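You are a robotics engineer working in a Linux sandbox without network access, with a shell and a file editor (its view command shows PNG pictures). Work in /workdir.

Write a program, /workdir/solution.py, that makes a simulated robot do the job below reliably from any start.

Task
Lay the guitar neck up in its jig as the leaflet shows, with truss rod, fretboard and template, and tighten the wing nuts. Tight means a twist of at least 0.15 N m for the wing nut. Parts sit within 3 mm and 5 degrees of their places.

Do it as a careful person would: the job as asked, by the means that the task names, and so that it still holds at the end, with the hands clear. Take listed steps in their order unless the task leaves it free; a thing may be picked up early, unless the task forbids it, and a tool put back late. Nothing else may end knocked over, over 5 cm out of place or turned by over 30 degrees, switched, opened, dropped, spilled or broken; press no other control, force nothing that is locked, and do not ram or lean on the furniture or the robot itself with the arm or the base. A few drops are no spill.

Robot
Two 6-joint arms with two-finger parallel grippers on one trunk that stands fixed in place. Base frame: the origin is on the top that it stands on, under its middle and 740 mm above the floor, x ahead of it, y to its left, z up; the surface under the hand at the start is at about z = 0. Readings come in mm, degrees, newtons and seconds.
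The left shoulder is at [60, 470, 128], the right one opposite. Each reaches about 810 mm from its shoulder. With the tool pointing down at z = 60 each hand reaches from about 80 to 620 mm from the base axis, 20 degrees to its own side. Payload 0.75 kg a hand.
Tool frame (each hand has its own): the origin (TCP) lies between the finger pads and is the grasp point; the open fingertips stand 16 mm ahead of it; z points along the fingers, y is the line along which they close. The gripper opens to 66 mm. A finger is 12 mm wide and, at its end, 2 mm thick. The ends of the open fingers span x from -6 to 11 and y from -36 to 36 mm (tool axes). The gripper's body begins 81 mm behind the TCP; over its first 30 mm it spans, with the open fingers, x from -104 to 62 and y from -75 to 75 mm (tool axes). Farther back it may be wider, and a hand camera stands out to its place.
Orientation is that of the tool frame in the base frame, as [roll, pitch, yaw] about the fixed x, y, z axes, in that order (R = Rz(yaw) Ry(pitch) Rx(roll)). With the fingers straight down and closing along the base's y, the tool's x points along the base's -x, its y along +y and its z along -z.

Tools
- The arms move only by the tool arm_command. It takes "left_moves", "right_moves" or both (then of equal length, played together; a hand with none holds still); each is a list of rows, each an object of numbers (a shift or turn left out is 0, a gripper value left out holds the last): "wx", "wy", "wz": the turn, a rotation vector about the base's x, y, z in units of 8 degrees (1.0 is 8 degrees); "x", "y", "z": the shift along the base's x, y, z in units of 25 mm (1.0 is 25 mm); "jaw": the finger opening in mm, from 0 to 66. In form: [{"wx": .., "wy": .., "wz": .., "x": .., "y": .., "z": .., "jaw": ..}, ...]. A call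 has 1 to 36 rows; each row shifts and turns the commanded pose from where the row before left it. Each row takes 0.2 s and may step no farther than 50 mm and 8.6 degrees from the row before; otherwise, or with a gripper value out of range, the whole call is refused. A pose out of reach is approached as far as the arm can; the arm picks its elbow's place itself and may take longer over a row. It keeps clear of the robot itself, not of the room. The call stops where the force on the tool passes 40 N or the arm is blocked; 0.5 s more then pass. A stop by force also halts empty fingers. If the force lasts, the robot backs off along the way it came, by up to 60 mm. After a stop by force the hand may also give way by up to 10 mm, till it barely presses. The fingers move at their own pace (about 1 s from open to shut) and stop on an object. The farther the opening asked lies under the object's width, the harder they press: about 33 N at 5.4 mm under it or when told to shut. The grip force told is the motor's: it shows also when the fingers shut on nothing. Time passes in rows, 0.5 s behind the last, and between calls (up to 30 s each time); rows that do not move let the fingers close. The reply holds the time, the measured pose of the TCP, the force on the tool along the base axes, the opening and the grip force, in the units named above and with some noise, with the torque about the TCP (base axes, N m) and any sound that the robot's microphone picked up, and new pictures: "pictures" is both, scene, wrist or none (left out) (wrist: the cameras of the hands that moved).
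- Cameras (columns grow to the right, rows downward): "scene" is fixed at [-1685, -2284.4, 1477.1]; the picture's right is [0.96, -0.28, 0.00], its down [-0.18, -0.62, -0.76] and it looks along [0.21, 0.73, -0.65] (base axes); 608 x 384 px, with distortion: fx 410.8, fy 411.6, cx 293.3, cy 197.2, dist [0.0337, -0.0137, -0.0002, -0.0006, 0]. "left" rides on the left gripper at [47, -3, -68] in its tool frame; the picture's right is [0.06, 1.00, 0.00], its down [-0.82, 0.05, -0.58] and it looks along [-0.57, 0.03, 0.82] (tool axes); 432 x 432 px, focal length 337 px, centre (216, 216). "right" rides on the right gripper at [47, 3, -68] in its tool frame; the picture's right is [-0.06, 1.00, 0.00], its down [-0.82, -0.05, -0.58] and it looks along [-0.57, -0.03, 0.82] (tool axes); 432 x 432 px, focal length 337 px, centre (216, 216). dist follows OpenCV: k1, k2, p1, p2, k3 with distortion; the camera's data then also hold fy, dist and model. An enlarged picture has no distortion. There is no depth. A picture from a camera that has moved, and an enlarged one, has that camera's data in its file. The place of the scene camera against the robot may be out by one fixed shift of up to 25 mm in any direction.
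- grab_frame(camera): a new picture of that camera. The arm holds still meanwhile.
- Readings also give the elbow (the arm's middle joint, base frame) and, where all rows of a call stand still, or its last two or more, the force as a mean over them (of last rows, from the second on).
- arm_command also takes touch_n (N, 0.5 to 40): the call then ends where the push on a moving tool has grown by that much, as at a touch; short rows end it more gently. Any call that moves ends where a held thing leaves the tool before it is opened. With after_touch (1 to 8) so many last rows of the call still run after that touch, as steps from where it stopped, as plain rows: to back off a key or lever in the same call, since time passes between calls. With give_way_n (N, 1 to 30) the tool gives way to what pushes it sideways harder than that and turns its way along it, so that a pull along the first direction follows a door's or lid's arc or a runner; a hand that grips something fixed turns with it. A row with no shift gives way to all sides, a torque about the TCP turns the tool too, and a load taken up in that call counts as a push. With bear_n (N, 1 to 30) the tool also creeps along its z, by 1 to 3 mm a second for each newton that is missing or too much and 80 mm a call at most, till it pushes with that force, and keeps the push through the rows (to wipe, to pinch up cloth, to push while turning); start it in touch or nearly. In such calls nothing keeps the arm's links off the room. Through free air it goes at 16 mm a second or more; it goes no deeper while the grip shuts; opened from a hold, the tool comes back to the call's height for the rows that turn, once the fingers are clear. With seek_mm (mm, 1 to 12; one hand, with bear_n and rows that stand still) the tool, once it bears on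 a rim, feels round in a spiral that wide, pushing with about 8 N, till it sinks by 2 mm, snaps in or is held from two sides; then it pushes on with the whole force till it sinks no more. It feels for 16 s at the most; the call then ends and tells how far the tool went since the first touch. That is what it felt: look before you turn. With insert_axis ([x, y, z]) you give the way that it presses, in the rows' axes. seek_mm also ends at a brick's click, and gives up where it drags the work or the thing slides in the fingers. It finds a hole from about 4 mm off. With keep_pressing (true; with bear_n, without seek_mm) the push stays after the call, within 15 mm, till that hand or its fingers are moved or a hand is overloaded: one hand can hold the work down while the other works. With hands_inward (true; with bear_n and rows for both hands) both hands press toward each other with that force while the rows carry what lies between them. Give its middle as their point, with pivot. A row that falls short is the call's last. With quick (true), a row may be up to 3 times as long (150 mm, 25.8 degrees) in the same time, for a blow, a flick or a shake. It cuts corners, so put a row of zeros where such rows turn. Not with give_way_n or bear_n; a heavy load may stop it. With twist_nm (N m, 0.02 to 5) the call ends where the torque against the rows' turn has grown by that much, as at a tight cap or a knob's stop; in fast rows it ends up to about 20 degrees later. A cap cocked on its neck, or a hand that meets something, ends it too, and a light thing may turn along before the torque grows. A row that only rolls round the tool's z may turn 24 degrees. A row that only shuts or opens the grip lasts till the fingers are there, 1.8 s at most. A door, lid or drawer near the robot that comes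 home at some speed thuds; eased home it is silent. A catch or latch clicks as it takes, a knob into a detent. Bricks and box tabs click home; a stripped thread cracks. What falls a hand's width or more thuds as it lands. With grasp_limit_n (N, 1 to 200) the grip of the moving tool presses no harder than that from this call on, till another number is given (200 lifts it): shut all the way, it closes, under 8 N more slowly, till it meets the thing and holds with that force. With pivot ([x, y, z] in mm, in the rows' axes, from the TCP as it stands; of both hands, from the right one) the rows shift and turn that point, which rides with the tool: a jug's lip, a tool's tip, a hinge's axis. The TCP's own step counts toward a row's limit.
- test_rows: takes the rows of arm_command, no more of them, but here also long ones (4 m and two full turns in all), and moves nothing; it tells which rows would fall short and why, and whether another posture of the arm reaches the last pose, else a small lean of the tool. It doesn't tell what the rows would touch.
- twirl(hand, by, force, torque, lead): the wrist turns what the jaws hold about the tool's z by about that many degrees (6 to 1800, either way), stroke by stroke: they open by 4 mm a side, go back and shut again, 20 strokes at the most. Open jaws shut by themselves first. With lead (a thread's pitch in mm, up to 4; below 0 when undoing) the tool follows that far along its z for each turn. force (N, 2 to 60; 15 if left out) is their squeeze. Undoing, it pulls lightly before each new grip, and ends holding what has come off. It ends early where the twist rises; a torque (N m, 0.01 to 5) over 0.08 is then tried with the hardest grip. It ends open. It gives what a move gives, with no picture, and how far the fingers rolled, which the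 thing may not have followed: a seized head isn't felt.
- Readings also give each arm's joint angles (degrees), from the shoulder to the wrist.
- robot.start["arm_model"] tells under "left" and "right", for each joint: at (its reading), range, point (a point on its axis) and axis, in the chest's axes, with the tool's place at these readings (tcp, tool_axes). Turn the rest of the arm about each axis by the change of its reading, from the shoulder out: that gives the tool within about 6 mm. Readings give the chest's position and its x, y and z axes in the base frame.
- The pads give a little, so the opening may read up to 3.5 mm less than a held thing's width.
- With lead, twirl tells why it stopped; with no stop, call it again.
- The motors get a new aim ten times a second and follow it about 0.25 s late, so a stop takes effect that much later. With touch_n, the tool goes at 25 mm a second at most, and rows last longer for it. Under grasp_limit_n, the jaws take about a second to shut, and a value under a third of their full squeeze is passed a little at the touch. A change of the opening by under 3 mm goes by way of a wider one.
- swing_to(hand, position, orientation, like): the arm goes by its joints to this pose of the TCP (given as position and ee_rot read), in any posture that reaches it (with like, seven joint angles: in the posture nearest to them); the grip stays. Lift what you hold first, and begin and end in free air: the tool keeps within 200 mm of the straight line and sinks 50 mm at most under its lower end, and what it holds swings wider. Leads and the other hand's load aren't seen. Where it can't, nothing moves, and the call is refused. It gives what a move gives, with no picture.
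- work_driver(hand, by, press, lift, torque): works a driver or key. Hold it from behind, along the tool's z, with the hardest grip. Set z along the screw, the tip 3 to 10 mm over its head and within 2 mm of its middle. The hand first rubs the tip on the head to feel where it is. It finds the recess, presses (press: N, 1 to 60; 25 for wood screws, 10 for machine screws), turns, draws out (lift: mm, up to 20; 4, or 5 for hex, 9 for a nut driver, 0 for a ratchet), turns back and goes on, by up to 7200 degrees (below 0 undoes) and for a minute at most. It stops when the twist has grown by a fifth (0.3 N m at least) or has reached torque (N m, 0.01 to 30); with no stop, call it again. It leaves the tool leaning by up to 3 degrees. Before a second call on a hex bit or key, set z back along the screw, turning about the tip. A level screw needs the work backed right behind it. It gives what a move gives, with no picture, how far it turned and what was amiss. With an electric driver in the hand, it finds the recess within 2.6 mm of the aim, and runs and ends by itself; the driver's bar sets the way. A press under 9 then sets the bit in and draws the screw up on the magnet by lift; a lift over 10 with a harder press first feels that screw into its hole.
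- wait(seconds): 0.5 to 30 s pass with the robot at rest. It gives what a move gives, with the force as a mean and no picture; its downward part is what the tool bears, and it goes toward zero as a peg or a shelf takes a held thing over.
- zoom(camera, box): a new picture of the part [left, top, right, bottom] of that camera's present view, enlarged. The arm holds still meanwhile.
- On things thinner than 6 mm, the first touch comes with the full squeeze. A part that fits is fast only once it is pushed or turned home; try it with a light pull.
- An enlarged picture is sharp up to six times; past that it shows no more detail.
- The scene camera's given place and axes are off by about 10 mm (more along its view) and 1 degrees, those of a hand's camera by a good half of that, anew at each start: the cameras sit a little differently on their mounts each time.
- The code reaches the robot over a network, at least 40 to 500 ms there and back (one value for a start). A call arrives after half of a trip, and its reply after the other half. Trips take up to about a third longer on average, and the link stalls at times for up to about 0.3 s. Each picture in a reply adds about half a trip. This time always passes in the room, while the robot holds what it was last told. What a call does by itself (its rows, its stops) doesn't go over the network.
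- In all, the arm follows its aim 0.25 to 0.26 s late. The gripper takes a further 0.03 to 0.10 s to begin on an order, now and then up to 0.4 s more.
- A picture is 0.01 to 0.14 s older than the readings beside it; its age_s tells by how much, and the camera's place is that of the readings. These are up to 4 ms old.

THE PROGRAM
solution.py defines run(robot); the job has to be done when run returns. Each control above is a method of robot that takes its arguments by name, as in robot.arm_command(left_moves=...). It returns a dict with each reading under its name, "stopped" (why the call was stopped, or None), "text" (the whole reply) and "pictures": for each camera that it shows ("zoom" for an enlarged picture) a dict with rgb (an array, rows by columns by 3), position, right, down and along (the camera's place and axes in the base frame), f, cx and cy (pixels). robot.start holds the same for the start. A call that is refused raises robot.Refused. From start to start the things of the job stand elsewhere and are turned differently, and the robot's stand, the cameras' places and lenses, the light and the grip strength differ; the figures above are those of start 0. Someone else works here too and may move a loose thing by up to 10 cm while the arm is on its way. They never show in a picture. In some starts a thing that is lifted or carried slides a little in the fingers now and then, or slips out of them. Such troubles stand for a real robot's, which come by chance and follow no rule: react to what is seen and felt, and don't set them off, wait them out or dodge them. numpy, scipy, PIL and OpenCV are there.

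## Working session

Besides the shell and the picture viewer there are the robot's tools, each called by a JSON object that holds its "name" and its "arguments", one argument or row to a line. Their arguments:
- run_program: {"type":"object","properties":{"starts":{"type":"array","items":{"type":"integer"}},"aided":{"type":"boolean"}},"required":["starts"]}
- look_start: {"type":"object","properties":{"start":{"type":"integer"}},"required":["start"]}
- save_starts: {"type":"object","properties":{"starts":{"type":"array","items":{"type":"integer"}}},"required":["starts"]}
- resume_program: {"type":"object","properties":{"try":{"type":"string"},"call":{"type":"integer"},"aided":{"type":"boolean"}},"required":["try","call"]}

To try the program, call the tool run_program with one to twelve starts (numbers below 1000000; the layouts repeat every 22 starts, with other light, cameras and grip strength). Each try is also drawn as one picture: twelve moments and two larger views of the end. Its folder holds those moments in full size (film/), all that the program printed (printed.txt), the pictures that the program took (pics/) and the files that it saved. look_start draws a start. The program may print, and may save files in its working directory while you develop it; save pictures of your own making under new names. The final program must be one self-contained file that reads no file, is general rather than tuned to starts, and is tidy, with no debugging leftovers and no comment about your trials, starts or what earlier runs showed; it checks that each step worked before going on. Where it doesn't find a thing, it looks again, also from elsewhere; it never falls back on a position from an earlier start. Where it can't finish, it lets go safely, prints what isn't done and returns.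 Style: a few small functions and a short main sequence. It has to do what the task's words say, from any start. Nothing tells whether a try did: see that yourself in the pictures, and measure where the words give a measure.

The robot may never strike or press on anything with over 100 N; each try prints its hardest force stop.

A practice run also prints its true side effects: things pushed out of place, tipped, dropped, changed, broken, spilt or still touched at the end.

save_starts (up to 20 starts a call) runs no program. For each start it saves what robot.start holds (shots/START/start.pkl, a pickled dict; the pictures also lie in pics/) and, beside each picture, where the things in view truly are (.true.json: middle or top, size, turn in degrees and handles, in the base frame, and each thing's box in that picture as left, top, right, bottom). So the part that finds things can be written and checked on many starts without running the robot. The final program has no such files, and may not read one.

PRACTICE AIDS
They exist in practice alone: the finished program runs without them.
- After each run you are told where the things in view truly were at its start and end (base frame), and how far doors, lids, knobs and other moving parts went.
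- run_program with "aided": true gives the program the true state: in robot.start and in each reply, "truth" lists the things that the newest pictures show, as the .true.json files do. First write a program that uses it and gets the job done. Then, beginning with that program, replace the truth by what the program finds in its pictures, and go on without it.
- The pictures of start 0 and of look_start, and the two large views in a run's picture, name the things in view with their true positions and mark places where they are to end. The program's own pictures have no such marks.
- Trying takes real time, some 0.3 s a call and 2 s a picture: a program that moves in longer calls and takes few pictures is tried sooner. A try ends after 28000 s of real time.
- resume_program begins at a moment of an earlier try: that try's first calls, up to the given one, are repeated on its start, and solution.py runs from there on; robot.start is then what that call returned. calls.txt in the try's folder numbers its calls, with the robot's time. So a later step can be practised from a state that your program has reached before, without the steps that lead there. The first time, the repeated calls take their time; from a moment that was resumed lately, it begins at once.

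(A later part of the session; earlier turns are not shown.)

```bash
cd /workdir; cat src/e_arm.py src/f_find.py
```

```text
# ---------------------------------------------------------------- moving an arm

REACH = 598                                           # shoulder to wrist, with the elbow still a little bent
CLEAR = 150                                           # at this height a hand and its load clear all on the bench
RUN_UP = np.array([1.2, 2.2, 1.8, 1.5, -1.5, 2])      # degrees of travel that take up the friction of each joint
LAG = np.array([-.28, .25, .05, -.18, .15, -.27])     # usual degrees from aim to reading after such a run-up
BACKLASH = np.array([.55, 1.1, 1.3, .35, -.4, .5])    # how much more a joint trails when it goes the other way
FINGER_TIP, BODY = 16.5, np.array(list(product((-104, -20, 62), (-75, 0, 75), [-81])))
FREE_VIEW = 22                                        # degrees from the tool's z at which the fingers hide least


def row_between(start, end):
    twist = twist_to(end, start)
    return dict(zip(('x', 'y', 'z', 'wx', 'wy', 'wz'), np.r_[twist[:3] / 25, np.degrees(twist[3:]) / 8].tolist()))


def gripper_corners(opening):
    """The tips and roots of the fingers and the gripper's body, in the tool's frame."""
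    tips, roots = (product(xs, (-opening / 2 - thick, opening / 2 + thick), [z])
                   for xs, thick, z in (((-2.5, 6.5), 2, FINGER_TIP), ((-22, 30), 32, -41)))
    return np.array([*tips, *roots, *BODY])


class Arm:
    """An arm with its gripper and camera. It takes true poses; aim holds the joint angles told to the motors."""

    def __init__(self, robot, world, hand):
        self.robot, self.world, self.hand, self.chain = robot, world, hand, world.chains[hand]
        self.shoulder, self.aim, self.lag = self.chain.points[1], self.chain.home, LAG
        self.bench, self.hold, self.adrift = None, None, True
        self.clockwise = np.sign(self.chain.axes[5] @ self.chain.tool[:3, 2])
        tool = self.read(robot.start)
        self.camera_shift = robot.start['pictures'][hand]['position'] - (tool @ given_mount(hand))[:3, 3]

    @property
    def tool(self):
        return self.world[self.hand]

    @property
    def roll(self):
        """The wrist's turn, clockwise as seen from behind the fingers."""
        return self.world.joints[self.hand][5] * self.clockwise

    @property
    def give(self):
        """By how many mm something holds the tool above its aim."""
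        return (self.chain.forward(self.world.joints[self.hand] - self.lag)[0] - self.chain.forward(self.aim)[0])[2, 3]

    @property
    def is_up(self):
        return self.tool[2, 3] > CLEAR - 18

    def read(self, reply):
        tool = pose(reply[f'{self.hand}_position'], rot('xyz', reply[f'{self.hand}_ee_rot']))
        self.world.follow(self.hand, self.chain.inverse(tool, np.array(reply[f'{self.hand}_joint angles'])[JOINTS])[0])
        self.opening = reply[f'{self.hand}_width']
        self.stopped = reply.get('stopped') or ('out of reach' if 'out of reach' in reply.get('text', '') else None)
        return tool

    def joints_for(self, T, seed=None):
        return self.chain.inverse(T, seed)[0] - self.world.offsets(self.hand) - self.lag

    def strain(self, T, opening=66, wound=False):
        """How awkward a pose is; infinite where it is out of reach or meets the arm's own base.
        A wound wrist is ready for a long clockwise turn."""
        stretch, corners = norm(apply(T, [0, 0, -200]) - self.shoulder), apply(T, gripper_corners(opening))
        room = (norm(corners[:, :2] - self.shoulder[:2], axis=1) - np.where(corners[:, 2] < 108, 108, 72)).min()
        if stretch > REACH or room < 0:
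            return np.inf
        roll = (self.chain.guess(T)[5] + 180) % 360 - 180
        winding = abs(roll + 130 * self.clockwise) if wound else max(0, abs(roll) - 110)
        return max(0, stretch - 520) / 40 + max(0, 20 - room) + winding / 20

    def reaches(self, T, opening=66):
        q, miss = self.chain.inverse(T)
        return self.strain(T, opening) < np.inf and miss < .1 and abs(q[5]) < 163 and 15 < q[4] < 120

    def overhead(self, T):
        """The pose lifted clear of the bench, and drawn toward the shoulder if it would be out of reach."""
        T = raised(T, max(0, CLEAR - T[2, 3]))
        wrist = apply(T, [0, 0, -200]) - self.shoulder
        return flat(*wrist[:2] * min(0, np.sqrt(REACH ** 2 - wrist[2] ** 2) / norm(wrist[:2]) - 1), 0) @ T

    def rows_to(self, start, end, step, turn):
        """How many rows lie between two aims, at that many mm and degrees a row."""
        twist = twist_to(self.chain.forward(end)[0], self.chain.forward(start)[0])
        return max(norm(twist[:3]) / step, np.degrees(norm(twist[3:])) / turn) + 1e-6

    def send(self, aims, jaw=None, **options):
        """Plays a row for each aim, or more where one would be too long. Tells whether all of them ran."""
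        turn = 24 if options.get('quick') else 8.4
        aims = np.vstack([np.linspace(a, b, 2 + int(self.rows_to(a, b, 48, turn)))[1:]
                          for a, b in zip([self.aim, *aims], aims)])
        for batch in np.array_split(aims, -(-len(aims) // 36)):
            poses = [self.chain.forward(q)[0] for q in [self.aim, *batch]]
            rows = [row_between(*pair) for pair in zip(poses, poses[1:])]
            if jaw is not None:
                rows[0]['jaw'] = jaw
            self.read(self.robot.arm_command(**{f'{self.hand}_moves': rows}, **options))
            self.aim = batch[-1]
            if self.stopped:
                self.aim, self.adrift = self.world.joints[self.hand] - self.lag, True
                break
        return not self.stopped

    def glide(self, path, step=45, turn=8, **options):
        """Eases along a path of aims, by at most step mm and turn degrees a row."""
        path = np.vstack([self.aim] + [np.linspace(a, b, 2 + int(abs(b - a).max() / 3))[1:]
                                       for a, b in zip([self.aim, *path], path)])
        length = np.cumsum([0] + [self.rows_to(a, b, step, turn) for a, b in zip(path, path[1:])])
        count = np.arange(1, int(length[-1] + 1.7) + 2)
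        marks = np.cumsum(np.minimum(np.minimum(count, count[::-1]), 2.5))
        marks *= length[-1] / marks[-1]
        return self.send(np.transpose([np.interp(marks, length, joint) for joint in path.T]), **options)

    def straight(self, start, end, seed):
        """Aims along the straight line between two poses, with each joint's backlash taken up."""
        twist, aims = twist_to(end, start), [seed]
        for share in np.linspace(0, 1, 2 + int(norm(twist[:3]) / 20)):
            aims.append(self.joints_for(moved(start, twist * share), aims[-1]))
        against = np.clip(.5 - 2.5 * np.gradient(aims[1:], axis=0) * np.sign(RUN_UP), 0, 1)
        return list(aims[1:] - BACKLASH * against)

    def shift(self, T, **options):
        return self.glide(self.straight(self.tool, T, self.aim), **options)

    def lift(self, height):
        return self.shift(raised(self.tool, height), step=12)

    def sunk(self, depth):
        return self.chain.inverse(raised(self.chain.forward(self.aim)[0], -depth), self.aim)[0]

    def lower(self, depth, step=5):
        """Lowers the aim, wherever the tool is; what stops the tool is pressed the harder."""
        return self.glide([self.sunk(part) for part in np.linspace(0, depth, 2 + int(abs(depth) / 10))[1:]], step=step)

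    def seek(self):
        """Bears down and feels round till the held part sinks in as far as it goes."""
        rows = {f'{self.hand}_moves': [{'z': 0}] * 2}
        self.read(self.robot.arm_command(**rows, bear_n=6, seek_mm=4, insert_axis=[0, 0, -1]))
        self.aim, self.adrift = self.world.joints[self.hand] - self.lag, True

    def swing(self, T):
        """Goes quickly to a pose in free air."""
        q = self.joints_for(T)
        aim = self.chain.forward(q)[0]
        try:
            self.read(self.robot.swing_to(
                hand=self.hand, position=aim[:3, 3].tolist(), like=np.insert(q, 2, 0).tolist(),
                orientation=Rotation.from_matrix(aim[:3, :3]).as_euler('xyz', degrees=True).tolist()))
        except self.robot.Refused:
            return self.glide([q])
        self.aim, self.adrift = self.world.joints[self.hand] - self.lag if self.stopped else q, bool(self.stopped)
        return not self.stopped

    def rise(self):
        return self.is_up or self.shift(self.overhead(self.tool))

    def travel(self, T):
        """Up, over and down to a pose."""
        return self.rise() and self.swing(self.overhead(T)) and (T[2, 3] > CLEAR - 1 or self.shift(T))

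    def settle(self, T, tolerance, radius=0, tries=4):
        """Comes to a pose by the same run-up again and again, until all within radius of the tool is that near."""
        if self.adrift:
            self.swing(self.tool)
        for attempt in range(tries):
            q = self.joints_for(T, self.aim)
            if not self.send([q - RUN_UP * share for share in (1, 1, .66, .33, 0)]):
                return False
            change = (self.world.joints[self.hand] - q - self.lag) * max(.5, 1 - .3 * attempt)
            self.lag = np.clip(self.lag + change, LAG - 1.5, LAG + 1.5)
            miss = twist_to(T, self.tool)
            if np.hypot(norm(miss[:2]), miss[5] * radius) < tolerance:
                break
        return True

    def set_jaw(self, opening):
        self.send([self.aim] * 2, jaw=opening)

    def viewpoint(self, point, distance, slant=4, avoid=None):
        """A pose from which the camera sees a point, if it can at that slant, with the tool well away from avoid."""
        yaw = np.degrees(np.arctan2(*(point - self.shoulder)[1::-1]))
        for slant in sorted(range(4, 65, 6), key=lambda angle: abs(angle - slant)):
            turn = rot('yz', [FREE_VIEW - slant, yaw]) @ DOWN[:3, :3]
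            sight, nearest = turn @ rot('y', -FREE_VIEW)[:, 2], point - turn @ given_mount(self.hand)[:3, 3]
            T = pose(nearest - sight * max(distance, (nearest[2] - CLEAR) / sight[2]), turn)
            if self.reaches(T) and (avoid is None or norm(T[:2, 3] - avoid[:2]) > 260):
                return T

    def park(self):
        spot = flat(270, 400 * SIDE[self.hand], 220) @ DOWN
        if norm(self.tool[:3, 3] - spot[:3, 3]) > 30:
            self.travel(spot)

    def shoot(self, point=None, radius=0):
        """A picture's data; with a point, an enlarged picture of what lies within radius of it."""
        if point is None:
            return self.robot.grab_frame(camera=self.hand)['pictures'][self.hand]
        whole = self.robot.start['pictures'][self.hand]
        seen, size = apply(inv(self.world[self.hand, 'camera']), point), len(whole['rgb'])
        half = int(np.clip(radius * whole['f'] / seen[2], size / 12, size / 2))
        centre = np.int32(np.clip(seen[:2] / seen[2] * whole['f'] + size / 2, half, size - half))
        return self.robot.zoom(camera=self.hand, box=np.r_[centre - half, centre + half].tolist())['pictures']['zoom']

    def develop(self, data):
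        axes = Rotation.from_matrix(np.transpose([data['right'], data['down'], data['along']])).as_matrix()
        tool = pose(data['position'] - self.camera_shift, axes) @ inv(given_mount(self.hand))
        joints = self.chain.inverse(tool, self.world.joints[self.hand])[0]
        return Picture(data, self.hand, joints, self.opening, self.bench)

    def look(self, point=None, radius=0):
        """Learns from a new picture. Gives, for each part that should show, the share of its edges found."""
        return self.world.see(self.develop(self.shoot(point, radius)))

    def inspect(self, part, doubt, zoom=0):
        """Looks at a part that may have moved by about doubt; if it does not match, allows for four times as much."""
        picture = self.develop(self.shoot(self.world[part][:3, 3], zoom) if zoom else self.shoot())
        if kind_of(part) == 'nut':
            return self.world.see_nut(picture, part, doubt)
        self.world.loosen(part, doubt)
        share, before = self.world.see(picture)[part], self.world.snapshot()
        if share is not None and share <= GOOD:
            self.world.loosen(part, 4 * doubt)
            share = self.world.see(picture, [part])[part]
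            if not share or share <= GOOD:
                self.world.restore(before)
        return share is not None and share > GOOD
# ---------------------------------------------------------------- finding the parts

BARS, NUTS, PINS = ([f'{kind} {k}' for k in range(count)] for kind, count in (('bar', 2), ('nut', 4), ('pin', 2)))
LOOSE = [['neck'], ['board'], ['rod'], ['template'], ['block'], BARS, NUTS]
LEAST_SCORE = dict(jig=.2, neck=.5, rod=.6, board=.5, template=.28, bar=.55, block=.6, nut=.73)
LIES_AT = dict(rod=REST_TOP, board=REST_TOP, template=REST_TOP)
BENCH = (50, -600, 690, 680)
# x, y, z, yaw and pitch of the left hand for pictures that cover its half of the bench
SURVEY = [(290, 145, 250, -29, 18), (428, 276, 224, -6, 19), (479, 584, 343, -90, 16), (269, 477, 305, 108, 29),
          (169, 174, 366, 89, 32)]
SECOND_SURVEY = [(370, 145, 312, -154, 21), (395, 585, 279, -20, 21), (471, 320, 373, 142, 33),
                 (236, 445, 294, 98, 28), (112, 148, 323, -4, 12)]


def survey(arms, views):
    """Pictures of the whole bench."""
    pictures = []
    for arm in arms:
        side, shots = SIDE[arm.hand], []
        for x, y, z, yaw, pitch in views:
            arm.travel(pose([x, y * side, z], rot('yz', [pitch, yaw * side])) @ DOWN)
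            shots.append(arm.shoot())
        arm.park()
        if arm.bench is None:
            arm.bench = bench_colour([shot['rgb'] for shot in shots])
        pictures += [arm.develop(shot) for shot in shots]
    return pictures


def covers(world, part, point, margin):
    """Whether a point lies over a part's outline."""
    corners = SHAPES[kind_of(part)].edges[:, :2]
    inside = apply(inv(world[part]), point)[:2]
    return (inside > corners.min(0) - margin).all() and (inside < corners.max(0) + margin).all()


def locate(world, pictures, parts, area=BENCH):
    """Searches the pictures for like parts that lie on the bench, and enters them. Gives those still missing.
    Their edges must bear a find out, except for nuts, which are too small for that from afar."""
    kind, missing = kind_of(parts[0]), list(parts)
    found = search([(picture, world.camera_of(picture)) for picture in pictures], SHAPES[kind], LIES_AT.get(kind, 0), area)
    found = [(score - .1 * sum(norm(T[:2, 3] - spot) < 15 for spot in world.empty_spots), T) for score, T in found]
    for score, T in sorted(found, key=lambda find: -find[0]):
        if score < LEAST_SCORE[kind] or not missing:
            break
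        others = [other for other in world.parts() if other not in missing + PINS]
        if any(covers(world, other, T[:3, 3], 6) for other in others) or norm(abs(T[:2, 3]) - [60, 470]) < 105:
            continue
        before, part = world.snapshot(), missing[0]
        if part in world.parts() and kind == 'block' and abs(yaw_of(inv(world[part]) @ T)) > 90:
            T = T @ flat(0, 0, 0, 180)
        shift, turn = dict(jig=(20, 3), nut=(6, 15)).get(kind, (6, 4))
        world.put(part, T, spread([shift, shift, .1], [.03, .03, turn]))
        shares = [1] if kind == 'nut' else [world.see(picture, [part])[part] or 0 for picture in pictures]
        for hand, joints in before[-1].items():
            world.follow(hand, joints)
        if max(shares) > .45:
            missing.remove(part)
        else:
            world.restore(before)
    return missing


def find_all(world, arms):
    wanted = [['jig'], *LOOSE]
    for views in (SURVEY, SECOND_SURVEY):
        pictures = survey(arms, views)
        for picture in pictures[::3]:
            world.match(picture, picture.hand, picture.fingers, [])
        wanted = [missing for parts in wanted if (missing := locate(world, pictures, parts))]
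        if not wanted:
            break
    else:
        raise Trouble(f'not found: {", ".join(sum(wanted, []))}')
    for pin, y in zip(PINS, (22, -22)):
        world.put(pin, flat(0, y, BLOCK_THICK / 2), spread(.3, .5), 'block')


def find_again(world, arms, arm, part):
    """Looks for a part that is not where it was thought to be: round that place first, then all over the bench."""
    spot = world[part][:2, 3]
    view = arm.viewpoint(np.r_[spot, 0], 330)
    if view is not None and arm.travel(view):
        if not locate(world, [arm.develop(arm.shoot())], [part], np.r_[spot - 140, spot + 140]):
            return
    world.empty_spots.append(spot)
    arm.park()
    for views in (SECOND_SURVEY, SURVEY):
        if not locate(world, survey(arms, views), [part]):
            return
    raise Trouble(f'{part} is lost')
```

```bash
cd /workdir; cat src/g_take.py src/h_place.py
```

```text
# ---------------------------------------------------------------- taking a part

LEAFLET = 210       # the hands keep from going farther than this past the jig, where the leaflet leans
# Where the fingertips go on a part, how far they may slide or be skewed, and the part's width and top there.
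Hold = namedtuple('Hold', 'x y height yaw slide skew width opening top')
HOLDS = dict(
    neck=[Hold(9, 0, 3, 0, 16, 0, 51.3, 66, NECK_THICK)], rod=[Hold(0, 0, 4.5, 0, 0, 0, 5.8, 24, 9)],
    board=[Hold(0, 0, .8, 0, 0, 0, 49.5, 66, BOARD_THICK)], template=[Hold(0, 1.5, .8, 4, 0, 0, 54, 66, BOARD_THICK)],
    bar=[Hold(0, 0, 4, 90, 16, 0, 24, 42, BAR_THICK)], block=[Hold(0, 0, 4, 90, 0, 0, 32, 54, 35)],
    pin=[Hold(0, 0, 17, 0, 0, 0, 6, 24, PIN_LENGTH)],
    nut=[Hold(0, 0, 0, 0, 0, 20, 14.2, 28, 18), Hold(0, 0, 10, 90, 0, 0, 34, 46, 18)])
RADIUS = dict(neck=330, rod=214, board=210, template=65, bar=46, block=45, pin=0, nut=0)
Plan = namedtuple('Plan', 'arm hold grip leaning target')


def grips(kind, upright):
    """Ways to hold a part: cost, the hold, the tool's pose against the part, and that pose leaning to reach farther."""
    spins, tilts = range(0, 360, 30 if kind == 'pin' else 180), [0] if upright else range(-30, 31, 10)
    leans = (0, -6, 6, -12, 12) if RADIUS[kind] < 50 and kind != 'pin' and not upright else [0]
    for rank, hold in enumerate(HOLDS[kind][:1] if upright else HOLDS[kind]):
        slides, skews = np.unique(np.linspace(-hold.slide, hold.slide, 5)), {-hold.skew, 0, hold.skew}
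        for slide, skew, spin, tilt, lean in product(slides, skews, spins, tilts, leans):
            place = flat(hold.x, hold.y, hold.height + abs(tilt) / 15, hold.yaw) @ flat(slide, 0, 0, spin + skew)
            tool, leaning = (place @ pose([0, 0, 0], rot('xy', [angle, tilt])) @ DOWN @ flat(-1, 0, -FINGER_TIP)
                             for angle in (0, lean))
            cost = 8 * rank + abs(slide) / 10 + abs(skew) / 5 + abs(tilt) / 5 + abs(lean) / 1.5
            yield cost, hold, tool, raised(leaning, abs(lean) / 5)


def clashes(world, part, tool, opening):
    """Whether the open gripper would come near another part."""
    points = np.vstack([apply(world[other], SHAPES[kind_of(other)].edges[:, :3])
                        for other in world.parts() if other != part and world.parent[other] != part])
    points = apply(inv(tool), points[points[:, 2] > apply(tool, [0, 0, FINGER_TIP])[2] + 1])
    gripper = finger_shape(opening)
    gripper.solid(BODY[:, :2], -111, -81)
    return any((points @ planes[:, :3].T + planes[:, 3]).max(1).min(initial=9) < 4.5 for planes in gripper.solids)


def plan(world, arms, part, targets, upright=False):
    """The easiest way for one arm to bring a part to one of the targets, or None."""
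    options, source, leaflet, best = [], world[part], world['jig'][0, 3] + LEAFLET, None
    for arm, (cost, hold, grip, leaning) in product(arms, grips(kind_of(part), upright)):
        cost += max(arm.strain(raised(source @ leaning, height), hold.opening) for height in (0, 45))
        cost += max(0, (apply(source @ leaning, BODY) @ [1, 0, -.36]).max() - leaflet) / 15
        if cost < np.inf:
            options += [(cost + arm.strain(raised(target @ grip, 30), wound=upright), Plan(arm, hold, grip, leaning, target))
                        for target in targets]
    options = sorted((option for option in options if option[0] < np.inf), key=lambda option: option[0])
    ends = ((way, (source @ way.leaning, way.target @ way.grip)) for _, way in options)
    reachable = ((way, tools) for way, tools in ends if all(way.arm.reaches(T, way.hold.opening) for T in tools))
    for way, tools in islice(reachable, 40):
        if not any(clashes(world, part, T, way.hold.opening) for T in tools):
            return way
        best = best or way
    return best


def clear_the_way(arms, arm):
    for other in arms:
        if other is not arm:
            other.park()


def is_there(world, arm, part, shift, turn):
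    """Looks whether a part lies about where it should, and learns just where."""
    part = 'block' if world.parent[part] == 'block' else part
    return arm.inspect(part, spread([shift, shift, .1], [.05, .05, turn]), zoom=70 * (kind_of(part) == 'nut'))


def holds(arm):
    return max(arm.hold.width - 6, arm.hold.width / 2) < arm.opening < arm.hold.width + 5


def let_go(world, arm, part):
    """Opens the fingers and draws the hand up and away."""
    if world.parent[part] == arm.hand:
        world.attach(part, None)
    arm.set_jaw(max(arm.hold.opening, min(round(arm.opening), 66)))
    arm.lift(45)
    arm.shift(arm.overhead(arm.tool), jaw=66)


def close_in(world, way, part):
    """Brings the open fingers down round a part. Where they go right down to the bench, its touch tells their height,
    and a look whether the part lies between them."""
    arm, hold = way.arm, way.hold
    for _ in range(3):
        tool = world[part] @ way.leaning
        if not arm.settle(raised(tool, hold.top - hold.height + 5), .8, min(RADIUS[kind_of(part)], 60)):
            return False
        arm.lower(arm.tool[2, 3] - tool[2, 3] + (-.4 if hold.height else 4))
        if hold.height:
            return True
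        gap = apply(arm.tool, gripper_corners(arm.opening))[:, 2].min()
        if abs(gap) < 6:
            world.assume(arm.hand, None, raised(arm.tool, -gap), spread([99, 99, .3], 99))
        if is_there(world, arm, part, 1, 1) and gap < 6 and abs(twist_to(inv(arm.tool) @ world[part], inv(way.leaning))[0]) < 2:
            return True
        arm.lift(hold.top + 5)
    return False


def take(world, way, part):
    """Grips a part and lifts it a little. Tells whether that worked."""
    arm, kind = way.arm, kind_of(part)
    arm.shift(raised(world[part] @ way.leaning, 40), jaw=way.hold.opening)
    if not is_there(world, arm, part, 1.5, 1) or not close_in(world, way, part):
        return False
    world.homes.setdefault(part, []).append(world[part])
    world.attach(part, arm.hand)
    arm.set_jaw(0)
    if holds(arm):
        shift, turn = dict(template=(1, 8), nut=(.4, 8)).get(kind, (.4, .4))
        world.loosen(part, spread([2 if kind == 'template' else .5, 4, .5], [8, 1.5, 4]))
        world.assume(part, arm.hand, inv(way.grip), spread([99, shift, 99], [.8, 99, turn]))
        arm.lift(45)
    return holds(arm)


def fetch(world, arms, part, targets, upright=False):
    """Picks a part up so that it can be brought to one of the targets. Gives the plan, or None if there is none."""
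    for _ in range(8):
        way, planned = plan(world, arms, part, targets, upright), world[part]
        if way is None:
            return None
        clear_the_way(arms, way.arm)
        way.arm.hold = way.hold
        if way.arm.travel(way.arm.overhead(planned @ way.leaning)) and is_there(world, way.arm, part, 3, 2):
            if (abs(twist_to(world[part], planned)) > spread(12, 12)).any():
                continue
            if take(world, way, part):
                return way
        recover(world, arms, way.arm, part)
    raise Trouble(f'{part} cannot be picked up')


def recover(world, arms, arm, part):
    """Finds a part again that was missed, moved or lost from the fingers."""
    if arm.opening < 60 or not arm.is_up:
        let_go(world, arm, part)
    find_again(world, arms, arm, 'block' if world.parent[part] == 'block' else part)
# ---------------------------------------------------------------- putting a part in its place

# depth: from the first touch down to the place; fall: how far above it the fingers have to let go;
# near: by how much it may stop short of that; blind: whether the held part hides what it has to fit on
Seat = namedtuple('Seat', 'base pose depth spins fall near blind', defaults=([0], 0, 2, False))
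# The neck's direction, and where its middle has to be then to pass the mast and the left arm's base.
TURNING = np.array([(-90, 240, 20), (-55, 220, 30), (-30, 190, 110), (0, 185, 190), (25, 195, 260), (37, 245, 305),
                    (45, 270, 295), (55, 290, 220), (90, 285, 140)])


def turning_path(arm, start, end):
    """Aims that carry the neck round, end for end."""
    aims, last, side = [arm.joints_for(start)], arm.joints_for(end), SIDE[arm.hand]
    way = np.sign(yaw_of(arm.chain.forward((aims[0] + last) / 2)[0] @ inv(start)))
    for direction in np.linspace(-90, 90, 25) * way:
        T = flat(0, 0, 0, direction - 90 * way) @ end
        x, y = (np.interp(direction * side, TURNING[:, 0], column) for column in TURNING.T[1:])
        T[:2, 3] = x, y * side
        aims.append(arm.joints_for(T, aims[-1]))
    return aims + [last]


def holding(world, part, T):
    """The tool's pose that puts the held part at T."""
    return T @ inv(world.value[part])


def recheck(arm, part, shift, turn, zoom=0):
    """Looks how a part sits in the fingers."""
    return arm.inspect(part, spread([shift, shift / 4, shift], [turn / 3, turn, turn / 3]), zoom)


def bring(world, arm, part, T):
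    """Carries the held part to a pose. A long part goes slowly and is kept level."""
    if RADIUS[kind_of(part)] < 100:
        return arm.travel(holding(world, part, T))
    recheck(arm, part, 1.5, 2)
    now, end = world[part], holding(world, part, T)
    start, over = (arm.overhead(X) for X in (holding(world, part, flat(*now[:3, 3], yaw_of(now))), end))
    turned = abs(yaw_of(inv(now) @ T)) > 90
    path = arm.straight(arm.tool, start, arm.aim)
    path += turning_path(arm, start, over) if turned else [arm.joints_for(over)]
    return arm.glide(path + arm.straight(over, end, path[-1]), step=25, turn=5)


def watch_end(world, arms, arm, part):
    """Brings the free hand's camera to the near end of a long part. Gives that arm and the point it sees."""
    helper, radius = next(other for other in arms if other is not arm), RADIUS[kind_of(part)]
    ends = apply(world[part], [(radius - 20, 0, 0), (20 - radius, 0, 0)])
    point = ends[norm(ends - helper.shoulder, axis=1).argmin()]
    view = helper.viewpoint(point, 300, avoid=arm.tool[:3, 3]) if radius > 100 else None
    if view is not None and helper.travel(view):
        helper.look()
        return helper, point
    return None, None


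def insert(world, arm, part, seat):
    """Lowers the held part into its seat bit by bit, feeling round where it stops short. Tells whether it is in."""
    def height():
        return (world[part] - world[seat.base] @ seat.pose)[2, 3] - seat.fall

    aimed = height()
    while height() > 1.5:
        goal = max(min(height(), seat.depth - seat.fall + 1) - 6, -3)
        if not arm.lower(aimed - goal, step=3):
            return False
        aimed, reached = goal, height()
        if reached > goal + 4.5:
            if reached < seat.near:
                break
            arm.seek()
            aimed = height()
            if aimed > reached - 1.5 or aimed < 3:
                return aimed < max(seat.near, 3)
    return True


def line_up(world, arms, arm, part, seat):
    """Brings the held part just over its seat."""
    def over(gap):
        return holding(world, part, raised(world[seat.base] @ seat.pose, seat.depth + gap))

    radius = RADIUS[kind_of(part)]
    if seat.base == 'neck':
        world.loosen('neck', spread([.5, .5, .1], [.03, .02, .1]))
    recheck(arm, part, 1.5, 2)
    helper, point = watch_end(world, arms, arm, part)
    arm.settle(over(5), 2, radius)
    recheck(arm, part, .3, .2)
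    if helper:
        helper.look(point, 80)
    elif radius < 50:
        recheck(arm, part, .2, .2, zoom=32 + radius)
    return holds(arm) and arm.settle(over(3), .45, radius, tries=5)


def is_seated(world, arm, part, seat):
    """Looks from the side whether a part lies in its seat."""
    kind, seen = kind_of(part), False
    corners, radius = SHAPES[kind].edges[:, :3], RADIUS[kind]
    world.put(part, seat.pose, spread([1, .6, 3], [1, .8, .2]), seat.base)
    for slant, distance in ((40, 170), (22, 200), (52, 230)):
        view = arm.viewpoint(world[part][:3, 3], distance + radius / 2, slant)
        if view is not None and arm.travel(view):
            seen |= arm.inspect(part, spread([.5, .3, 1], [.2, .2, .1]), zoom=60 * (radius == 0))
        if seen and abs(apply(world.value[part], corners) - apply(seat.pose, corners)).max() < 3.2:
            world.assume(part, seat.base, seat.pose, spread([1, 1, .2], [.2, .05, 1]))
            return True
    return False


def middle_spots(world, part):
    """Places for a part on the bench between the arms, as far as can be from the other things."""
    points = np.vstack([apply(world[other], SHAPES[kind_of(other)].edges[:, :3])
                        for other in world.parts() if part not in (other, world.parent[other])])[:, :2]
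    x, y = max(product(range(170, 250, 15), range(-80, 81, 20)),
               key=lambda spot: min(norm(points - spot, axis=1).min(), 95) - norm(np.subtract(spot, (225, 0))) / 6)
    return [flat(x, y, 0, yaw) for yaw in range(0, 360, 30)]


def put_down(world, arm, part, place):
    """Lays the held part on the bench or on its rest. Tells whether it lies there."""
    if not bring(world, arm, part, raised(place, 40)) or not holds(arm):
        return False
    recheck(arm, part, 1.5, 2)
    arm.settle(holding(world, part, raised(place, 8)), 3)
    arm.lower(world[part][2, 3] - place[2, 3] + 3)
    let_go(world, arm, part)
    world.put(part, flat(*world[part][:2, 3], place[2, 3], yaw_of(world[part])), spread([1, 1, .1], [.03, .03, 1]))
    return is_there(world, arm, part, 2, 3)


def move_to(world, arms, part, places):
    """Takes a part to one of these places on the bench."""
    for _ in range(4):
        way = fetch(world, arms, part, places)
        if way is None:
            break
        if put_down(world, way.arm, part, way.target):
            return
        recover(world, arms, way.arm, part)
    raise Trouble(f'{part} cannot be set down')


def preview(world, arms, seat):
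    """Looks at a seat with an empty hand, since the neck may have shifted between its stops."""
    point = (world[seat.base] @ seat.pose)[:3, 3]
    arm = min(arms, key=lambda arm: norm(arm.shoulder - point))
    view = arm.viewpoint(point, 230)
    clear_the_way(arms, arm)
    if view is not None and arm.travel(view):
        world.loosen('board', spread([.5, .3, 0], 0))
        arm.inspect(seat.base, spread([1, .7, .1], [.03, .02, .15]))


def lower_into(world, arms, arm, part, seat):
    """Carries the held part to its seat and tries a few times to get it in."""
    for attempt in range(4):
        over = raised(world[seat.base] @ seat.pose, seat.depth + 25)
        if not (arm.lift(25) if attempt else bring(world, arm, part, over)) or not holds(arm):
            return False
        if line_up(world, arms, arm, part, seat) and insert(world, arm, part, seat) and holds(arm):
            return True
    return False


def present(world, arms, part, seat):
    """Brings a part into its seat, by way of the bench's middle if no arm reaches both. Gives the arm that holds it
    there and the seat as the part is turned."""
    for _ in range(5):
        if seat.blind:
            preview(world, arms, seat)
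        seats = [seat._replace(pose=seat.pose @ flat(0, 0, 0, spin)) for spin in seat.spins]
        targets = [world[seat.base] @ turned.pose for turned in seats]
        way = fetch(world, arms, part, targets, kind_of(part) == 'nut')
        if way is None:
            load = 'block' if world.parent[part] == 'block' else part
            move_to(world, arms, load, middle_spots(world, load))
            continue
        turned = next(turned for turned, target in zip(seats, targets) if target is way.target)
        if lower_into(world, arms, way.arm, part, turned):
            return way.arm, turned
        if holds(way.arm) and kind_of(part) == 'pin':
            break
        if not (holds(way.arm) and way.arm.lift(45) and put_down(world, way.arm, part, world.homes[part][-1])):
            recover(world, arms, way.arm, part)
    raise Trouble(f'{part} does not go in')


def fit_in(world, arms, part, seat):
    """Puts a part in its seat and sees that it lies there."""
    for _ in range(4):
        arm, turned = present(world, arms, part, seat)
        let_go(world, arm, part)
        if is_seated(world, arm, part, turned):
            return
    raise Trouble(f'{part} does not lie right')
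```

```bash
cd /workdir; cat src/i_nuts.py src/j_main.py; cat dev/dbg.py dev/x4.py; cat ed.py lk.py
```

```text
# ---------------------------------------------------------------- screwing the nuts down

CLAMP_HEIGHT = JIG_TOP + NECK_THICK + BOARD_THICK
NUT_DOWN, THREAD_TOP, PITCH = CLAMP_HEIGHT + BAR_THICK, STUD_TOP - 6.5, 1
STROKE_END = 155            # the wrist's roll at which each stroke ends
SNUG, TIGHT = .2, .3        # N m


def rolled(arm, aim, roll):
    return np.r_[aim[:5], roll * arm.clockwise]


def nut_grip(world, nut):
    """The tool's pose on the hub of a nut that sits on its stud, with the fingertips well clear of the bar."""
    height = world.value[nut][2, 3]
    return raised(world[nut], max(2.5, NUT_DOWN + 5 - height)) @ DOWN @ flat(0, 0, -FINGER_TIP)


def turn_nut(world, arm, nut, torque, step=24):
    """Shuts the fingers and turns the nut clockwise, pressing it on while it is high. Tells whether the twist rose."""
    start, press = arm.roll, 3 * (world.value[nut][2, 3] > THREAD_TOP - 1.5)
    end = rolled(arm, arm.sunk(press), STROKE_END)
    aims = np.linspace(arm.aim, end, 2 + int((STROKE_END - start) / step))
    if press:
        aims[1:, :5] = end[:5]
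    arm.send(aims[:36], jaw=0, quick=True, twist_nm=torque)
    angle = arm.roll - start
    world.value[nut] = world.value[nut] @ flat(0, 0, -angle / 360 * PITCH, -angle)
    return 'torque' in (arm.stopped or '')


def wind_back(world, arm, nut):
    """Opens the fingers, turns the wrist back clear of the wings and comes down round the hub again."""
    if arm.adrift:
        arm.set_jaw(54)
        arm.lift(20)
    q = arm.joints_for(nut_grip(world, nut), arm.aim)
    q = rolled(arm, q, (q[5] * arm.clockwise + 160) % 180 - 160)
    arm.send([arm.aim, rolled(arm, q - RUN_UP, arm.roll), q - RUN_UP], jaw=54, quick=True)
    tool = nut_grip(world, nut)
    arm.settle(min((tool, tool @ flat(0, 0, 0, 180)), key=lambda T: abs(yaw_of(inv(arm.tool) @ T))), 1.5, tries=3)


def sits_on_stud(world, arm, nut):
    """Looks how high a nut sits on its stud and how it is turned."""
    if arm.opening < 50:
        arm.set_jaw(54)
    return arm.inspect(nut, spread([.1, .1, 2], [.05, .05, 1]), zoom=50)


def screw_down(world, arm, nut, gap):
    """Turns a nut stroke by stroke till it should be gap over the bar. Tells whether the twist rose before that."""
    while world.value[nut][2, 3] > NUT_DOWN + gap:
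        wind_back(world, arm, nut)
        if turn_nut(world, arm, nut, SNUG):
            return True
        if not holds(arm):
            break
    return False


def start_nut(world, arms, nut, seat):
    """Puts a nut on its stud and runs it down till it nearly touches the bar. Gives the arm that did it."""
    for _ in range(3):
        arm = present(world, arms, nut, seat)[0]
        yaw = yaw_of(inv(world['jig']) @ world[nut])
        world.put(nut, seat.pose @ flat(0, 0, 0, yaw), spread([.2, .2, .5], [.3, .3, 2]), 'jig')
        turn_nut(world, arm, nut, SNUG)
        for _ in range(4):
            screw_down(world, arm, nut, 1.2)
            if not sits_on_stud(world, arm, nut):
                break
            if world.value[nut][2, 3] < NUT_DOWN + 3:
                let_go(world, arm, nut)
                return arm
        recover(world, arms, arm, nut)
    raise Trouble(f'{nut} does not go on its stud')


def tighten(world, arms, arm, nut):
    """Tightens a nut; it counts as tight when it lies on the bar and a slow turn from a fresh grip meets the twist."""
    clear_the_way(arms, arm)
    arm.travel(min((raised(nut_grip(world, nut), 30) @ flat(0, 0, 0, spin) for spin in (0, 180)), key=arm.strain))
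    for _ in range(5):
        if sits_on_stud(world, arm, nut) and screw_down(world, arm, nut, -3) and sits_on_stud(world, arm, nut):
            wind_back(world, arm, nut)
            if turn_nut(world, arm, nut, TIGHT, step=2) and holds(arm) and sits_on_stud(world, arm, nut):
                if world.value[nut][2, 3] < NUT_DOWN + 3:
                    return let_go(world, arm, nut)
    raise Trouble(f'{nut} does not get tight')
# ---------------------------------------------------------------- the job

ANY_WAY = range(0, 360, 30)
NECK_SEAT = Seat('jig', flat(NECK_X, 0, JIG_TOP), 10)
ROD_SEAT = Seat('neck', flat(-93.5, 0, NECK_THICK - 10.5), 10.5, fall=6.5, near=3.2)
PIN_SEATS = [Seat('neck', flat(x, y, NECK_THICK - 10.5), 10.5, ANY_WAY) for x, y in PIN_HOLES]
BOARD_SEAT = Seat('neck', flat(BOARD_X, 0, NECK_THICK), 16)
TEMPLATE_SEAT = Seat('neck', flat(TEMPLATE_X, 0, HEAD_THICK), 10, blind=True)
BAR_SEATS = [Seat('jig', flat(x, 0, CLAMP_HEIGHT), STUD_TOP - CLAMP_HEIGHT, [0, 180]) for x, _ in STUDS[::2]]
NUT_SEATS = [Seat('jig', flat(x, y, THREAD_TOP), STUD_TOP - THREAD_TOP, ANY_WAY, near=4) for x, y in STUDS]


def in_turn(world, arms, parts, seats):
    """Pairs each seat with the nearest of the like parts that are left, if can be one that a single arm can bring."""
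    parts = list(parts)
    for seat in seats:
        place = world[seat.base] @ seat.pose
        targets = [place @ flat(0, 0, 0, spin) for spin in seat.spins]
        parts.sort(key=lambda part: (plan(world, arms, part, targets, part in NUTS) is None,
                                     norm(world[part][:2, 3] - place[:2, 3])))
        yield parts.pop(0), seat


def fit_pins(world, arms):
    """Sets both pins; if their block had to be carried over, it goes back to where it stood."""
    for pin, seat in zip(PINS, PIN_SEATS):
        fit_in(world, arms, pin, seat)
    if 'block' in world.homes:
        move_to(world, arms, 'block', world.homes['block'][:1])


def fit_bars(world, arms):
    for bar, seat in in_turn(world, arms, BARS, BAR_SEATS):
        fit_in(world, arms, bar, seat)


def fit_nuts(world, arms):
    """Runs all four nuts down before it tightens any, so that the bars stay level."""
    started = [(start_nut(world, arms, nut, seat), nut) for nut, seat in in_turn(world, arms, NUTS, NUT_SEATS)]
    for arm, nut in reversed(started):
        tighten(world, arms, arm, nut)


def clear_hands(world, arms):
    """Lays back whatever is still held, and takes both hands out of the way."""
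    for arm in arms:
        for part in world.parts():
            if world.parent[part] == arm.hand and holds(arm):
                arm.lift(45)
                put_down(world, arm, part, world.homes[part][-1])
        if arm.opening < 50:
            arm.set_jaw(54)
        arm.park()


STEPS = {
    'finding the parts': find_all,
    'neck': lambda world, arms: fit_in(world, arms, 'neck', NECK_SEAT),
    'truss rod': lambda world, arms: fit_in(world, arms, 'rod', ROD_SEAT),
    'pins': fit_pins,
    'fretboard': lambda world, arms: fit_in(world, arms, 'board', BOARD_SEAT),
    'template': lambda world, arms: fit_in(world, arms, 'template', TEMPLATE_SEAT),
    'clamp bars': fit_bars,
    'wing nuts': fit_nuts}


def run(robot):
    chains = {hand: Chain(robot.start, hand) for hand in SIDE}
    world = World(chains, {hand: chains[hand].home for hand in SIDE})
    arms, left_to_do = [Arm(robot, world, hand) for hand in SIDE], list(STEPS)
    try:
        for name, step in STEPS.items():
            step(world, arms)
            left_to_do.remove(name)
    except (Trouble, robot.Refused) as trouble:
        print(f'Stopped: {trouble}. Not done: {", ".join(left_to_do)}.')
    clear_hands(world, arms)
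# ================================================================ development only
import pickle, time, traceback, os, sys
np.set_printoptions(precision=2, suppress=True, linewidth=200)
cv2.setNumThreads(1)
LOG = dict(n=0, t=0, pics=0)
def say(*a): print(f"[{LOG['n']} {LOG['t']:.0f}s]", *a, flush=True)
def deg(d): return np.r_[d[:3], np.degrees(d[3:])]
def short(T): return f'({T[0,3]:.1f},{T[1,3]:.1f},{T[2,3]:.1f} yaw {yaw_of(T):.2f} tilt {tilt_of(T):.2f})'
class Spy:
    def __init__(s, robot): s.robot, s.start, s.Refused = robot, robot.start, robot.Refused; s.last = robot.start
    def __getattr__(s, name):
        def call(**k):
            try: r = getattr(s.robot, name)(**k)
            except s.robot.Refused as e: LOG['n'] += 1; say('REFUSED', name, str(e)[:200]); raise
            LOG['n'] += 1; LOG['t'] = r.get('time', LOG['t'])
            if 'left_position' in r: s.last = r
            if r.get('truth'): LOG['truth'] = r['truth']
            extra = [l for l in r.get('text', '').split('\n') if l and not l.startswith(('time', 'left_', 'right_', 'left joints', 'right joints', 'chest', 'truth'))] if name not in ('grab_frame', 'zoom') else []
            if r.get('stopped') or extra: say('NOTE', name, r.get('stopped'), ' / '.join(extra)[:300])
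            return r
        return call
def overlay(w, pic, z=1., text=''):
    im = cv2.resize(pic.rgb, None, fx=z, fy=z, interpolation=cv2.INTER_CUBIC)
    for n in w.parts() + [pic.hand]:
        sh = pic.fingers if n in SIDE else SHAPES[kind_of(n)]
        px, nm, sl, col, dk = visible_edges(pic, sh, w.relative(n, (pic.hand, 'camera'))[0], [] if n in SIDE else w.solids(pic, n))
        if not len(px): continue
        m, o, _ = find_edges(pic, px, nm, col, dk, 3); ok = ((m > .15) & (abs(o) < 1.5)).any(1)
        for u, g in zip(px, ok): cv2.circle(im, tuple(np.int32(u * z * 8 - 4)), 6, (0, 255, 0) if g else (255, 0, 255), -1, cv2.LINE_AA, 3)
    im = np.ascontiguousarray(im[::-1, ::-1]); cv2.putText(im, text, (3, 12), 0, .42, (255, 255, 0), 1); return im
def wrap(owner, name, after):
    old = owner[name] if isinstance(owner, dict) else getattr(owner, name)
    def new(*a, **k):
        r = old(*a, **k); after(r, *a, **k); return r
    if isinstance(owner, dict): owner[name] = new
    else: setattr(owner, name, new)
def _develop(p, arm, data): p.rgb = data['rgb']; p.raw = (data, arm.opening, arm.bench); p.fresh = True
wrap(Arm, 'develop', _develop)
NAMES = dict(neck='routed neck', rod='truss rod', board='drilled', template='peghead', bar='clamp bar', block='pin block', pin='locating', nut='wing nut')
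def true_of(arm, part):
    c = arm.world[part][:3, 3]; ts = [t for t in LOG.get('truth') or [] if t['name'].startswith(NAMES[kind_of(part)])]
    if not ts: return ''
    t = min(ts, key=lambda t: norm(np.array(t['centre']) - c)); return f"TRUE {part} {t['centre']} yaw {t['yaw']} tilt {t['tilt']} z {t['foot_top_z']} est {short(arm.world[part])}"
def _see(w, picture, parts=None):
    if not getattr(picture, 'fresh', False): return _old_see(w, picture, parts)
    snap = w.snapshot(); r = _old_see(w, picture, parts); tag = f"{LOG['n']:04d}"
    os.makedirs('looks', exist_ok=True)
    if parts is None: pickle.dump((snap, picture.raw, picture.hand, picture.joints), open(f"looks/{tag}.pkl", 'wb'))
    cv2.imwrite(f"looks/{tag}.jpg", overlay(w, picture, 1.25, f"{LOG['n']} {picture.hand}")[..., ::-1])
    held = [f'{n} in hand moved {deg(twist_to(w.value[n], snap[0][n]))}' for n in w.parts() if w.parent[n] in SIDE]
    say('look' if parts is None else 'relook', picture.hand, ' '.join(f'{n}:{v:.2f}' for n, v in r.items() if v is not None), *held)
    return r
_old_see = World.see; World.see = _see
def _unfresh(old):
    def new(world, pictures, *a):
        for p in pictures: p.fresh = False
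        if len(pictures) == 1: os.makedirs('looks', exist_ok=True); pickle.dump((world.snapshot(), pictures[0].raw, pictures[0].hand, pictures[0].joints), open(f"looks/{LOG['n']:04d}.pkl", 'wb')); cv2.imwrite(f"looks/{LOG['n']:04d}.jpg", pictures[0].rgb[::-1, ::-1, ::-1])
        return old(world, pictures, *a)
    return new
locate = _unfresh(locate)
wrap(Arm, 'inspect', lambda r, arm, part, *a, **k: LOG.get('truth') and say('   ', true_of(arm, part)))
def _settle(r, arm, T, *a, **k): say('settle', arm.hand, deg(twist_to(T, arm.tool)), 'lag', arm.lag)
wrap(Arm, 'settle', _settle)
def state(arm):
    l = arm.robot.last; h = arm.hand
    return f"tool {arm.tool[:3,3]} give {deg(twist_to(arm.chain.forward(arm.world.joints[h] - arm.lag)[0], arm.chain.forward(arm.aim)[0]))} F {l[h+'_wrist_force']} M {l[h+'_moment']} w {arm.opening}"
wrap(Arm, 'lower', lambda r, arm, d, **k: say(f'lower {d:.1f}', state(arm)))
wrap(Arm, 'set_jaw', lambda r, arm, o: say(f'jaw {o}', state(arm)))
G = globals()
wrap(Arm, 'seek', lambda r, arm, *a: say('SOUGHT', state(arm)))
wrap(G, 'close_in', lambda r, w, way, part: say('close in', r, deg(twist_to(inv(way.arm.tool) @ w[part], inv(way.leaning)))))
wrap(G, 'search', lambda r, *a: say('search', ' '.join(f'{s:.2f}:{T[0,3]:.0f},{T[1,3]:.0f},{yaw_of(T):.0f}' for s, T in r[:6])))
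wrap(G, 'survey', lambda r, *a: pickle.dump([(p.raw, p.hand, p.joints) for p in r] + [a[0][0].robot.start], open(f"survey_{LOG['n']}.pkl", 'wb')))
wrap(G, 'locate', lambda r, w, p, parts, *a: say('locate', *[f'{n} {short(w[n])}' for n in parts if n not in r], 'MISSING' * bool(r), *r))
wrap(G, 'plan', lambda r, w, arms, part, *a, **k: say('plan', part, short(w[part]), r and (r.arm.hand, r.hold.width, short(r.leaning @ DOWN), short(r.target))))
wrap(G, 'take', lambda r, w, way, part: say('TAKE', part, r))
wrap(G, 'insert', lambda r, w, arm, part, seat: say('INSERT', part, r, deg(twist_to(w.relative(part, seat.base)[0], seat.pose))))
wrap(Arm, 'lift', lambda r, arm, d, **k: say(f'lift {d:.1f}', state(arm)))
_assume = World.assume
def assume(w, name, to, T, dev):
    if to not in SIDE: say('found at', name, deg(twist_to(w.relative(name, to)[0], T)))
    _assume(w, name, to, T, dev)
World.assume = assume
wrap(G, 'is_seated', lambda r, w, arm, part, seat: say('SEATED', part, r, deg(twist_to(w.value[part], seat.pose))))
wrap(G, 'fit_in', lambda r, w, arms, part, seat: checkpoint(w, arms, part))
wrap(G, 'move_to', lambda r, w, arms, part, places: checkpoint(w, arms, 'SET DOWN ' + part + short(w[part])))
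wrap(STEPS, 'finding the parts', lambda r, w, arms: checkpoint(w, arms, 'survey'))
wrap(G, 'recover', lambda r, w, arms, arm, part: say('RECOVERED', part))
def rstate(arm): return state(arm) + f' roll {arm.roll:.1f}'
wrap(G, 'sweep', lambda r, *a: say('sweep', f'{r[0]:.2f}', r[1], r[2]))
wrap(G, 'turn_nut', lambda r, w, arm, nut, torque, **k: say('TURN', nut, torque, r, f'z {w.value[nut][2,3] - NUT_DOWN:.1f}', rstate(arm)))
wrap(G, 'sits_on_stud', lambda r, w, arm, nut: say('ON STUD', nut, r, f'z {w.value[nut][2,3] - NUT_DOWN:.1f}', true_of(arm, BARS[int(np.argmin([norm(w[b][:3,3] - w[nut][:3,3]) for b in BARS]))]) if LOG.get('truth') else ''))
wrap(G, 'start_nut', lambda r, w, arms, nut, seat: checkpoint(w, arms, 'started ' + nut))
wrap(G, 'tighten', lambda r, w, arms, arm, nut: checkpoint(w, arms, 'TIGHT ' + nut))
wrap(G, 'preview', lambda r, w, arms, seat: say('neck at', deg(twist_to(w.value['neck'], NECK_SEAT.pose))))
def _see_nut(r, w, picture, nut, doubt):
    c = apply(w.relative(nut, (picture.hand, 'camera'))[0], (0, 0, 10)); u = picture.project(c); z = 400 / (60 * picture.f / c[2])
    im = cv2.warpAffine(picture.rgb, np.array([[z, 0, 200 - z * (u[0] - .5) - .5], [0, z, 200 - z * (u[1] - .5) - .5]]), (400, 400), flags=cv2.INTER_CUBIC)
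    for v in visible_edges(picture, SHAPES['nut'], w.relative(nut, (picture.hand, 'camera'))[0], w.solids(picture, nut))[0]: cv2.circle(im, tuple(np.int32(((v - u) * z + 199.5) * 8)), 8, (0, 255, 0) if r else (255, 0, 255), -1, cv2.LINE_AA, 3)
    im = np.ascontiguousarray(im[::-1, ::-1]); cv2.putText(im, f"{LOG['n']} {nut}", (3, 12), 0, .42, (255, 255, 0), 1)
    os.makedirs('nuts', exist_ok=True); cv2.imwrite(f"nuts/{LOG['n']:04d}.jpg", im[..., ::-1]); say('   nut', r, w.parent[nut], short(w.value[nut] if w.parent[nut] not in SIDE else DOWN @ w.value[nut]))
wrap(World, 'see_nut', _see_nut)
def checkpoint(world, arms, tag):
    pickle.dump((world.snapshot(), arms[0].robot.start, [{k: v for k, v in a.__dict__.items() if k not in ('robot', 'world', 'chain', 'hold')} for a in arms], dict(LOG), arms[0].world.homes), open(f"cp_{LOG['n']}.pkl", 'wb'))
    say('CHECKPOINT', tag, f'cpu {time.process_time():.0f}')
def begin(robot, resume=None):
    robot = Spy(robot)
    if resume: snap, robot.start, states, log, homes = pickle.load(open(resume, 'rb')); LOG.update(log)
    pickle.dump([robot.start], open('start.pkl', 'wb'))
    chains = {hand: Chain(robot.start, hand) for hand in SIDE}
    world = World(chains, {hand: chains[hand].home for hand in SIDE}); arms = [Arm(robot, world, hand) for hand in SIDE]
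    if resume:
        world.restore(snap); world.homes = {k: v if isinstance(v, list) else [v] for k, v in homes.items()}
        for a, s in zip(arms, states): a.__dict__.update(s)
    return world, arms
def run(robot):
    world, arms = begin(robot)
    try:
        for name, step in STEPS.items(): step(world, arms)
        say('ALL DONE')
    except Exception: traceback.print_exc()
    clear_hands(world, arms)
def sub(path,old,new,count=1):
    p='/workdir/'+path;s=open(p).read();assert old in s,(path,old[:60]);open(p,'w').write(s.replace(old,new) if count==0 else s.replace(old,new,count))
def block(path,start,end,new):
    p='/workdir/'+path;s=open(p).read();i=s.index(start);j=len(s) if end is None else s.index(end,i+1);open(p,'w').write(s[:i]+new+s[j:])
import sys,cv2,glob,numpy as np
# lk.py run first last [columns] [size]
run=sys.argv[1];fs=sorted(glob.glob(f'/workdir/runs/{run}/*.jpg' if '/' in run else f'/workdir/runs/{run}/looks/*.jpg'))
if ',' in sys.argv[2]: want=set(map(int,sys.argv[2].strip(',').split(',')));fs=[f for f in fs if int(f[-8:-4]) in want];a=sys.argv[3:]
else: fs=[f for f in fs if int(sys.argv[2])<=int(f[-8:-4])<=int(sys.argv[3])];a=sys.argv[4:]
c=int(a[0]) if a else 4;z=int(a[1]) if len(a)>1 else 480
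ims=[cv2.resize(cv2.imread(f),(z,z),interpolation=cv2.INTER_AREA) for f in fs]
while len(ims)%c: ims.append(ims[0]*0)
cv2.imwrite('/workdir/pics/a.png',np.vstack([np.hstack(ims[i:i+c]) for i in range(0,len(ims),c)]))
```

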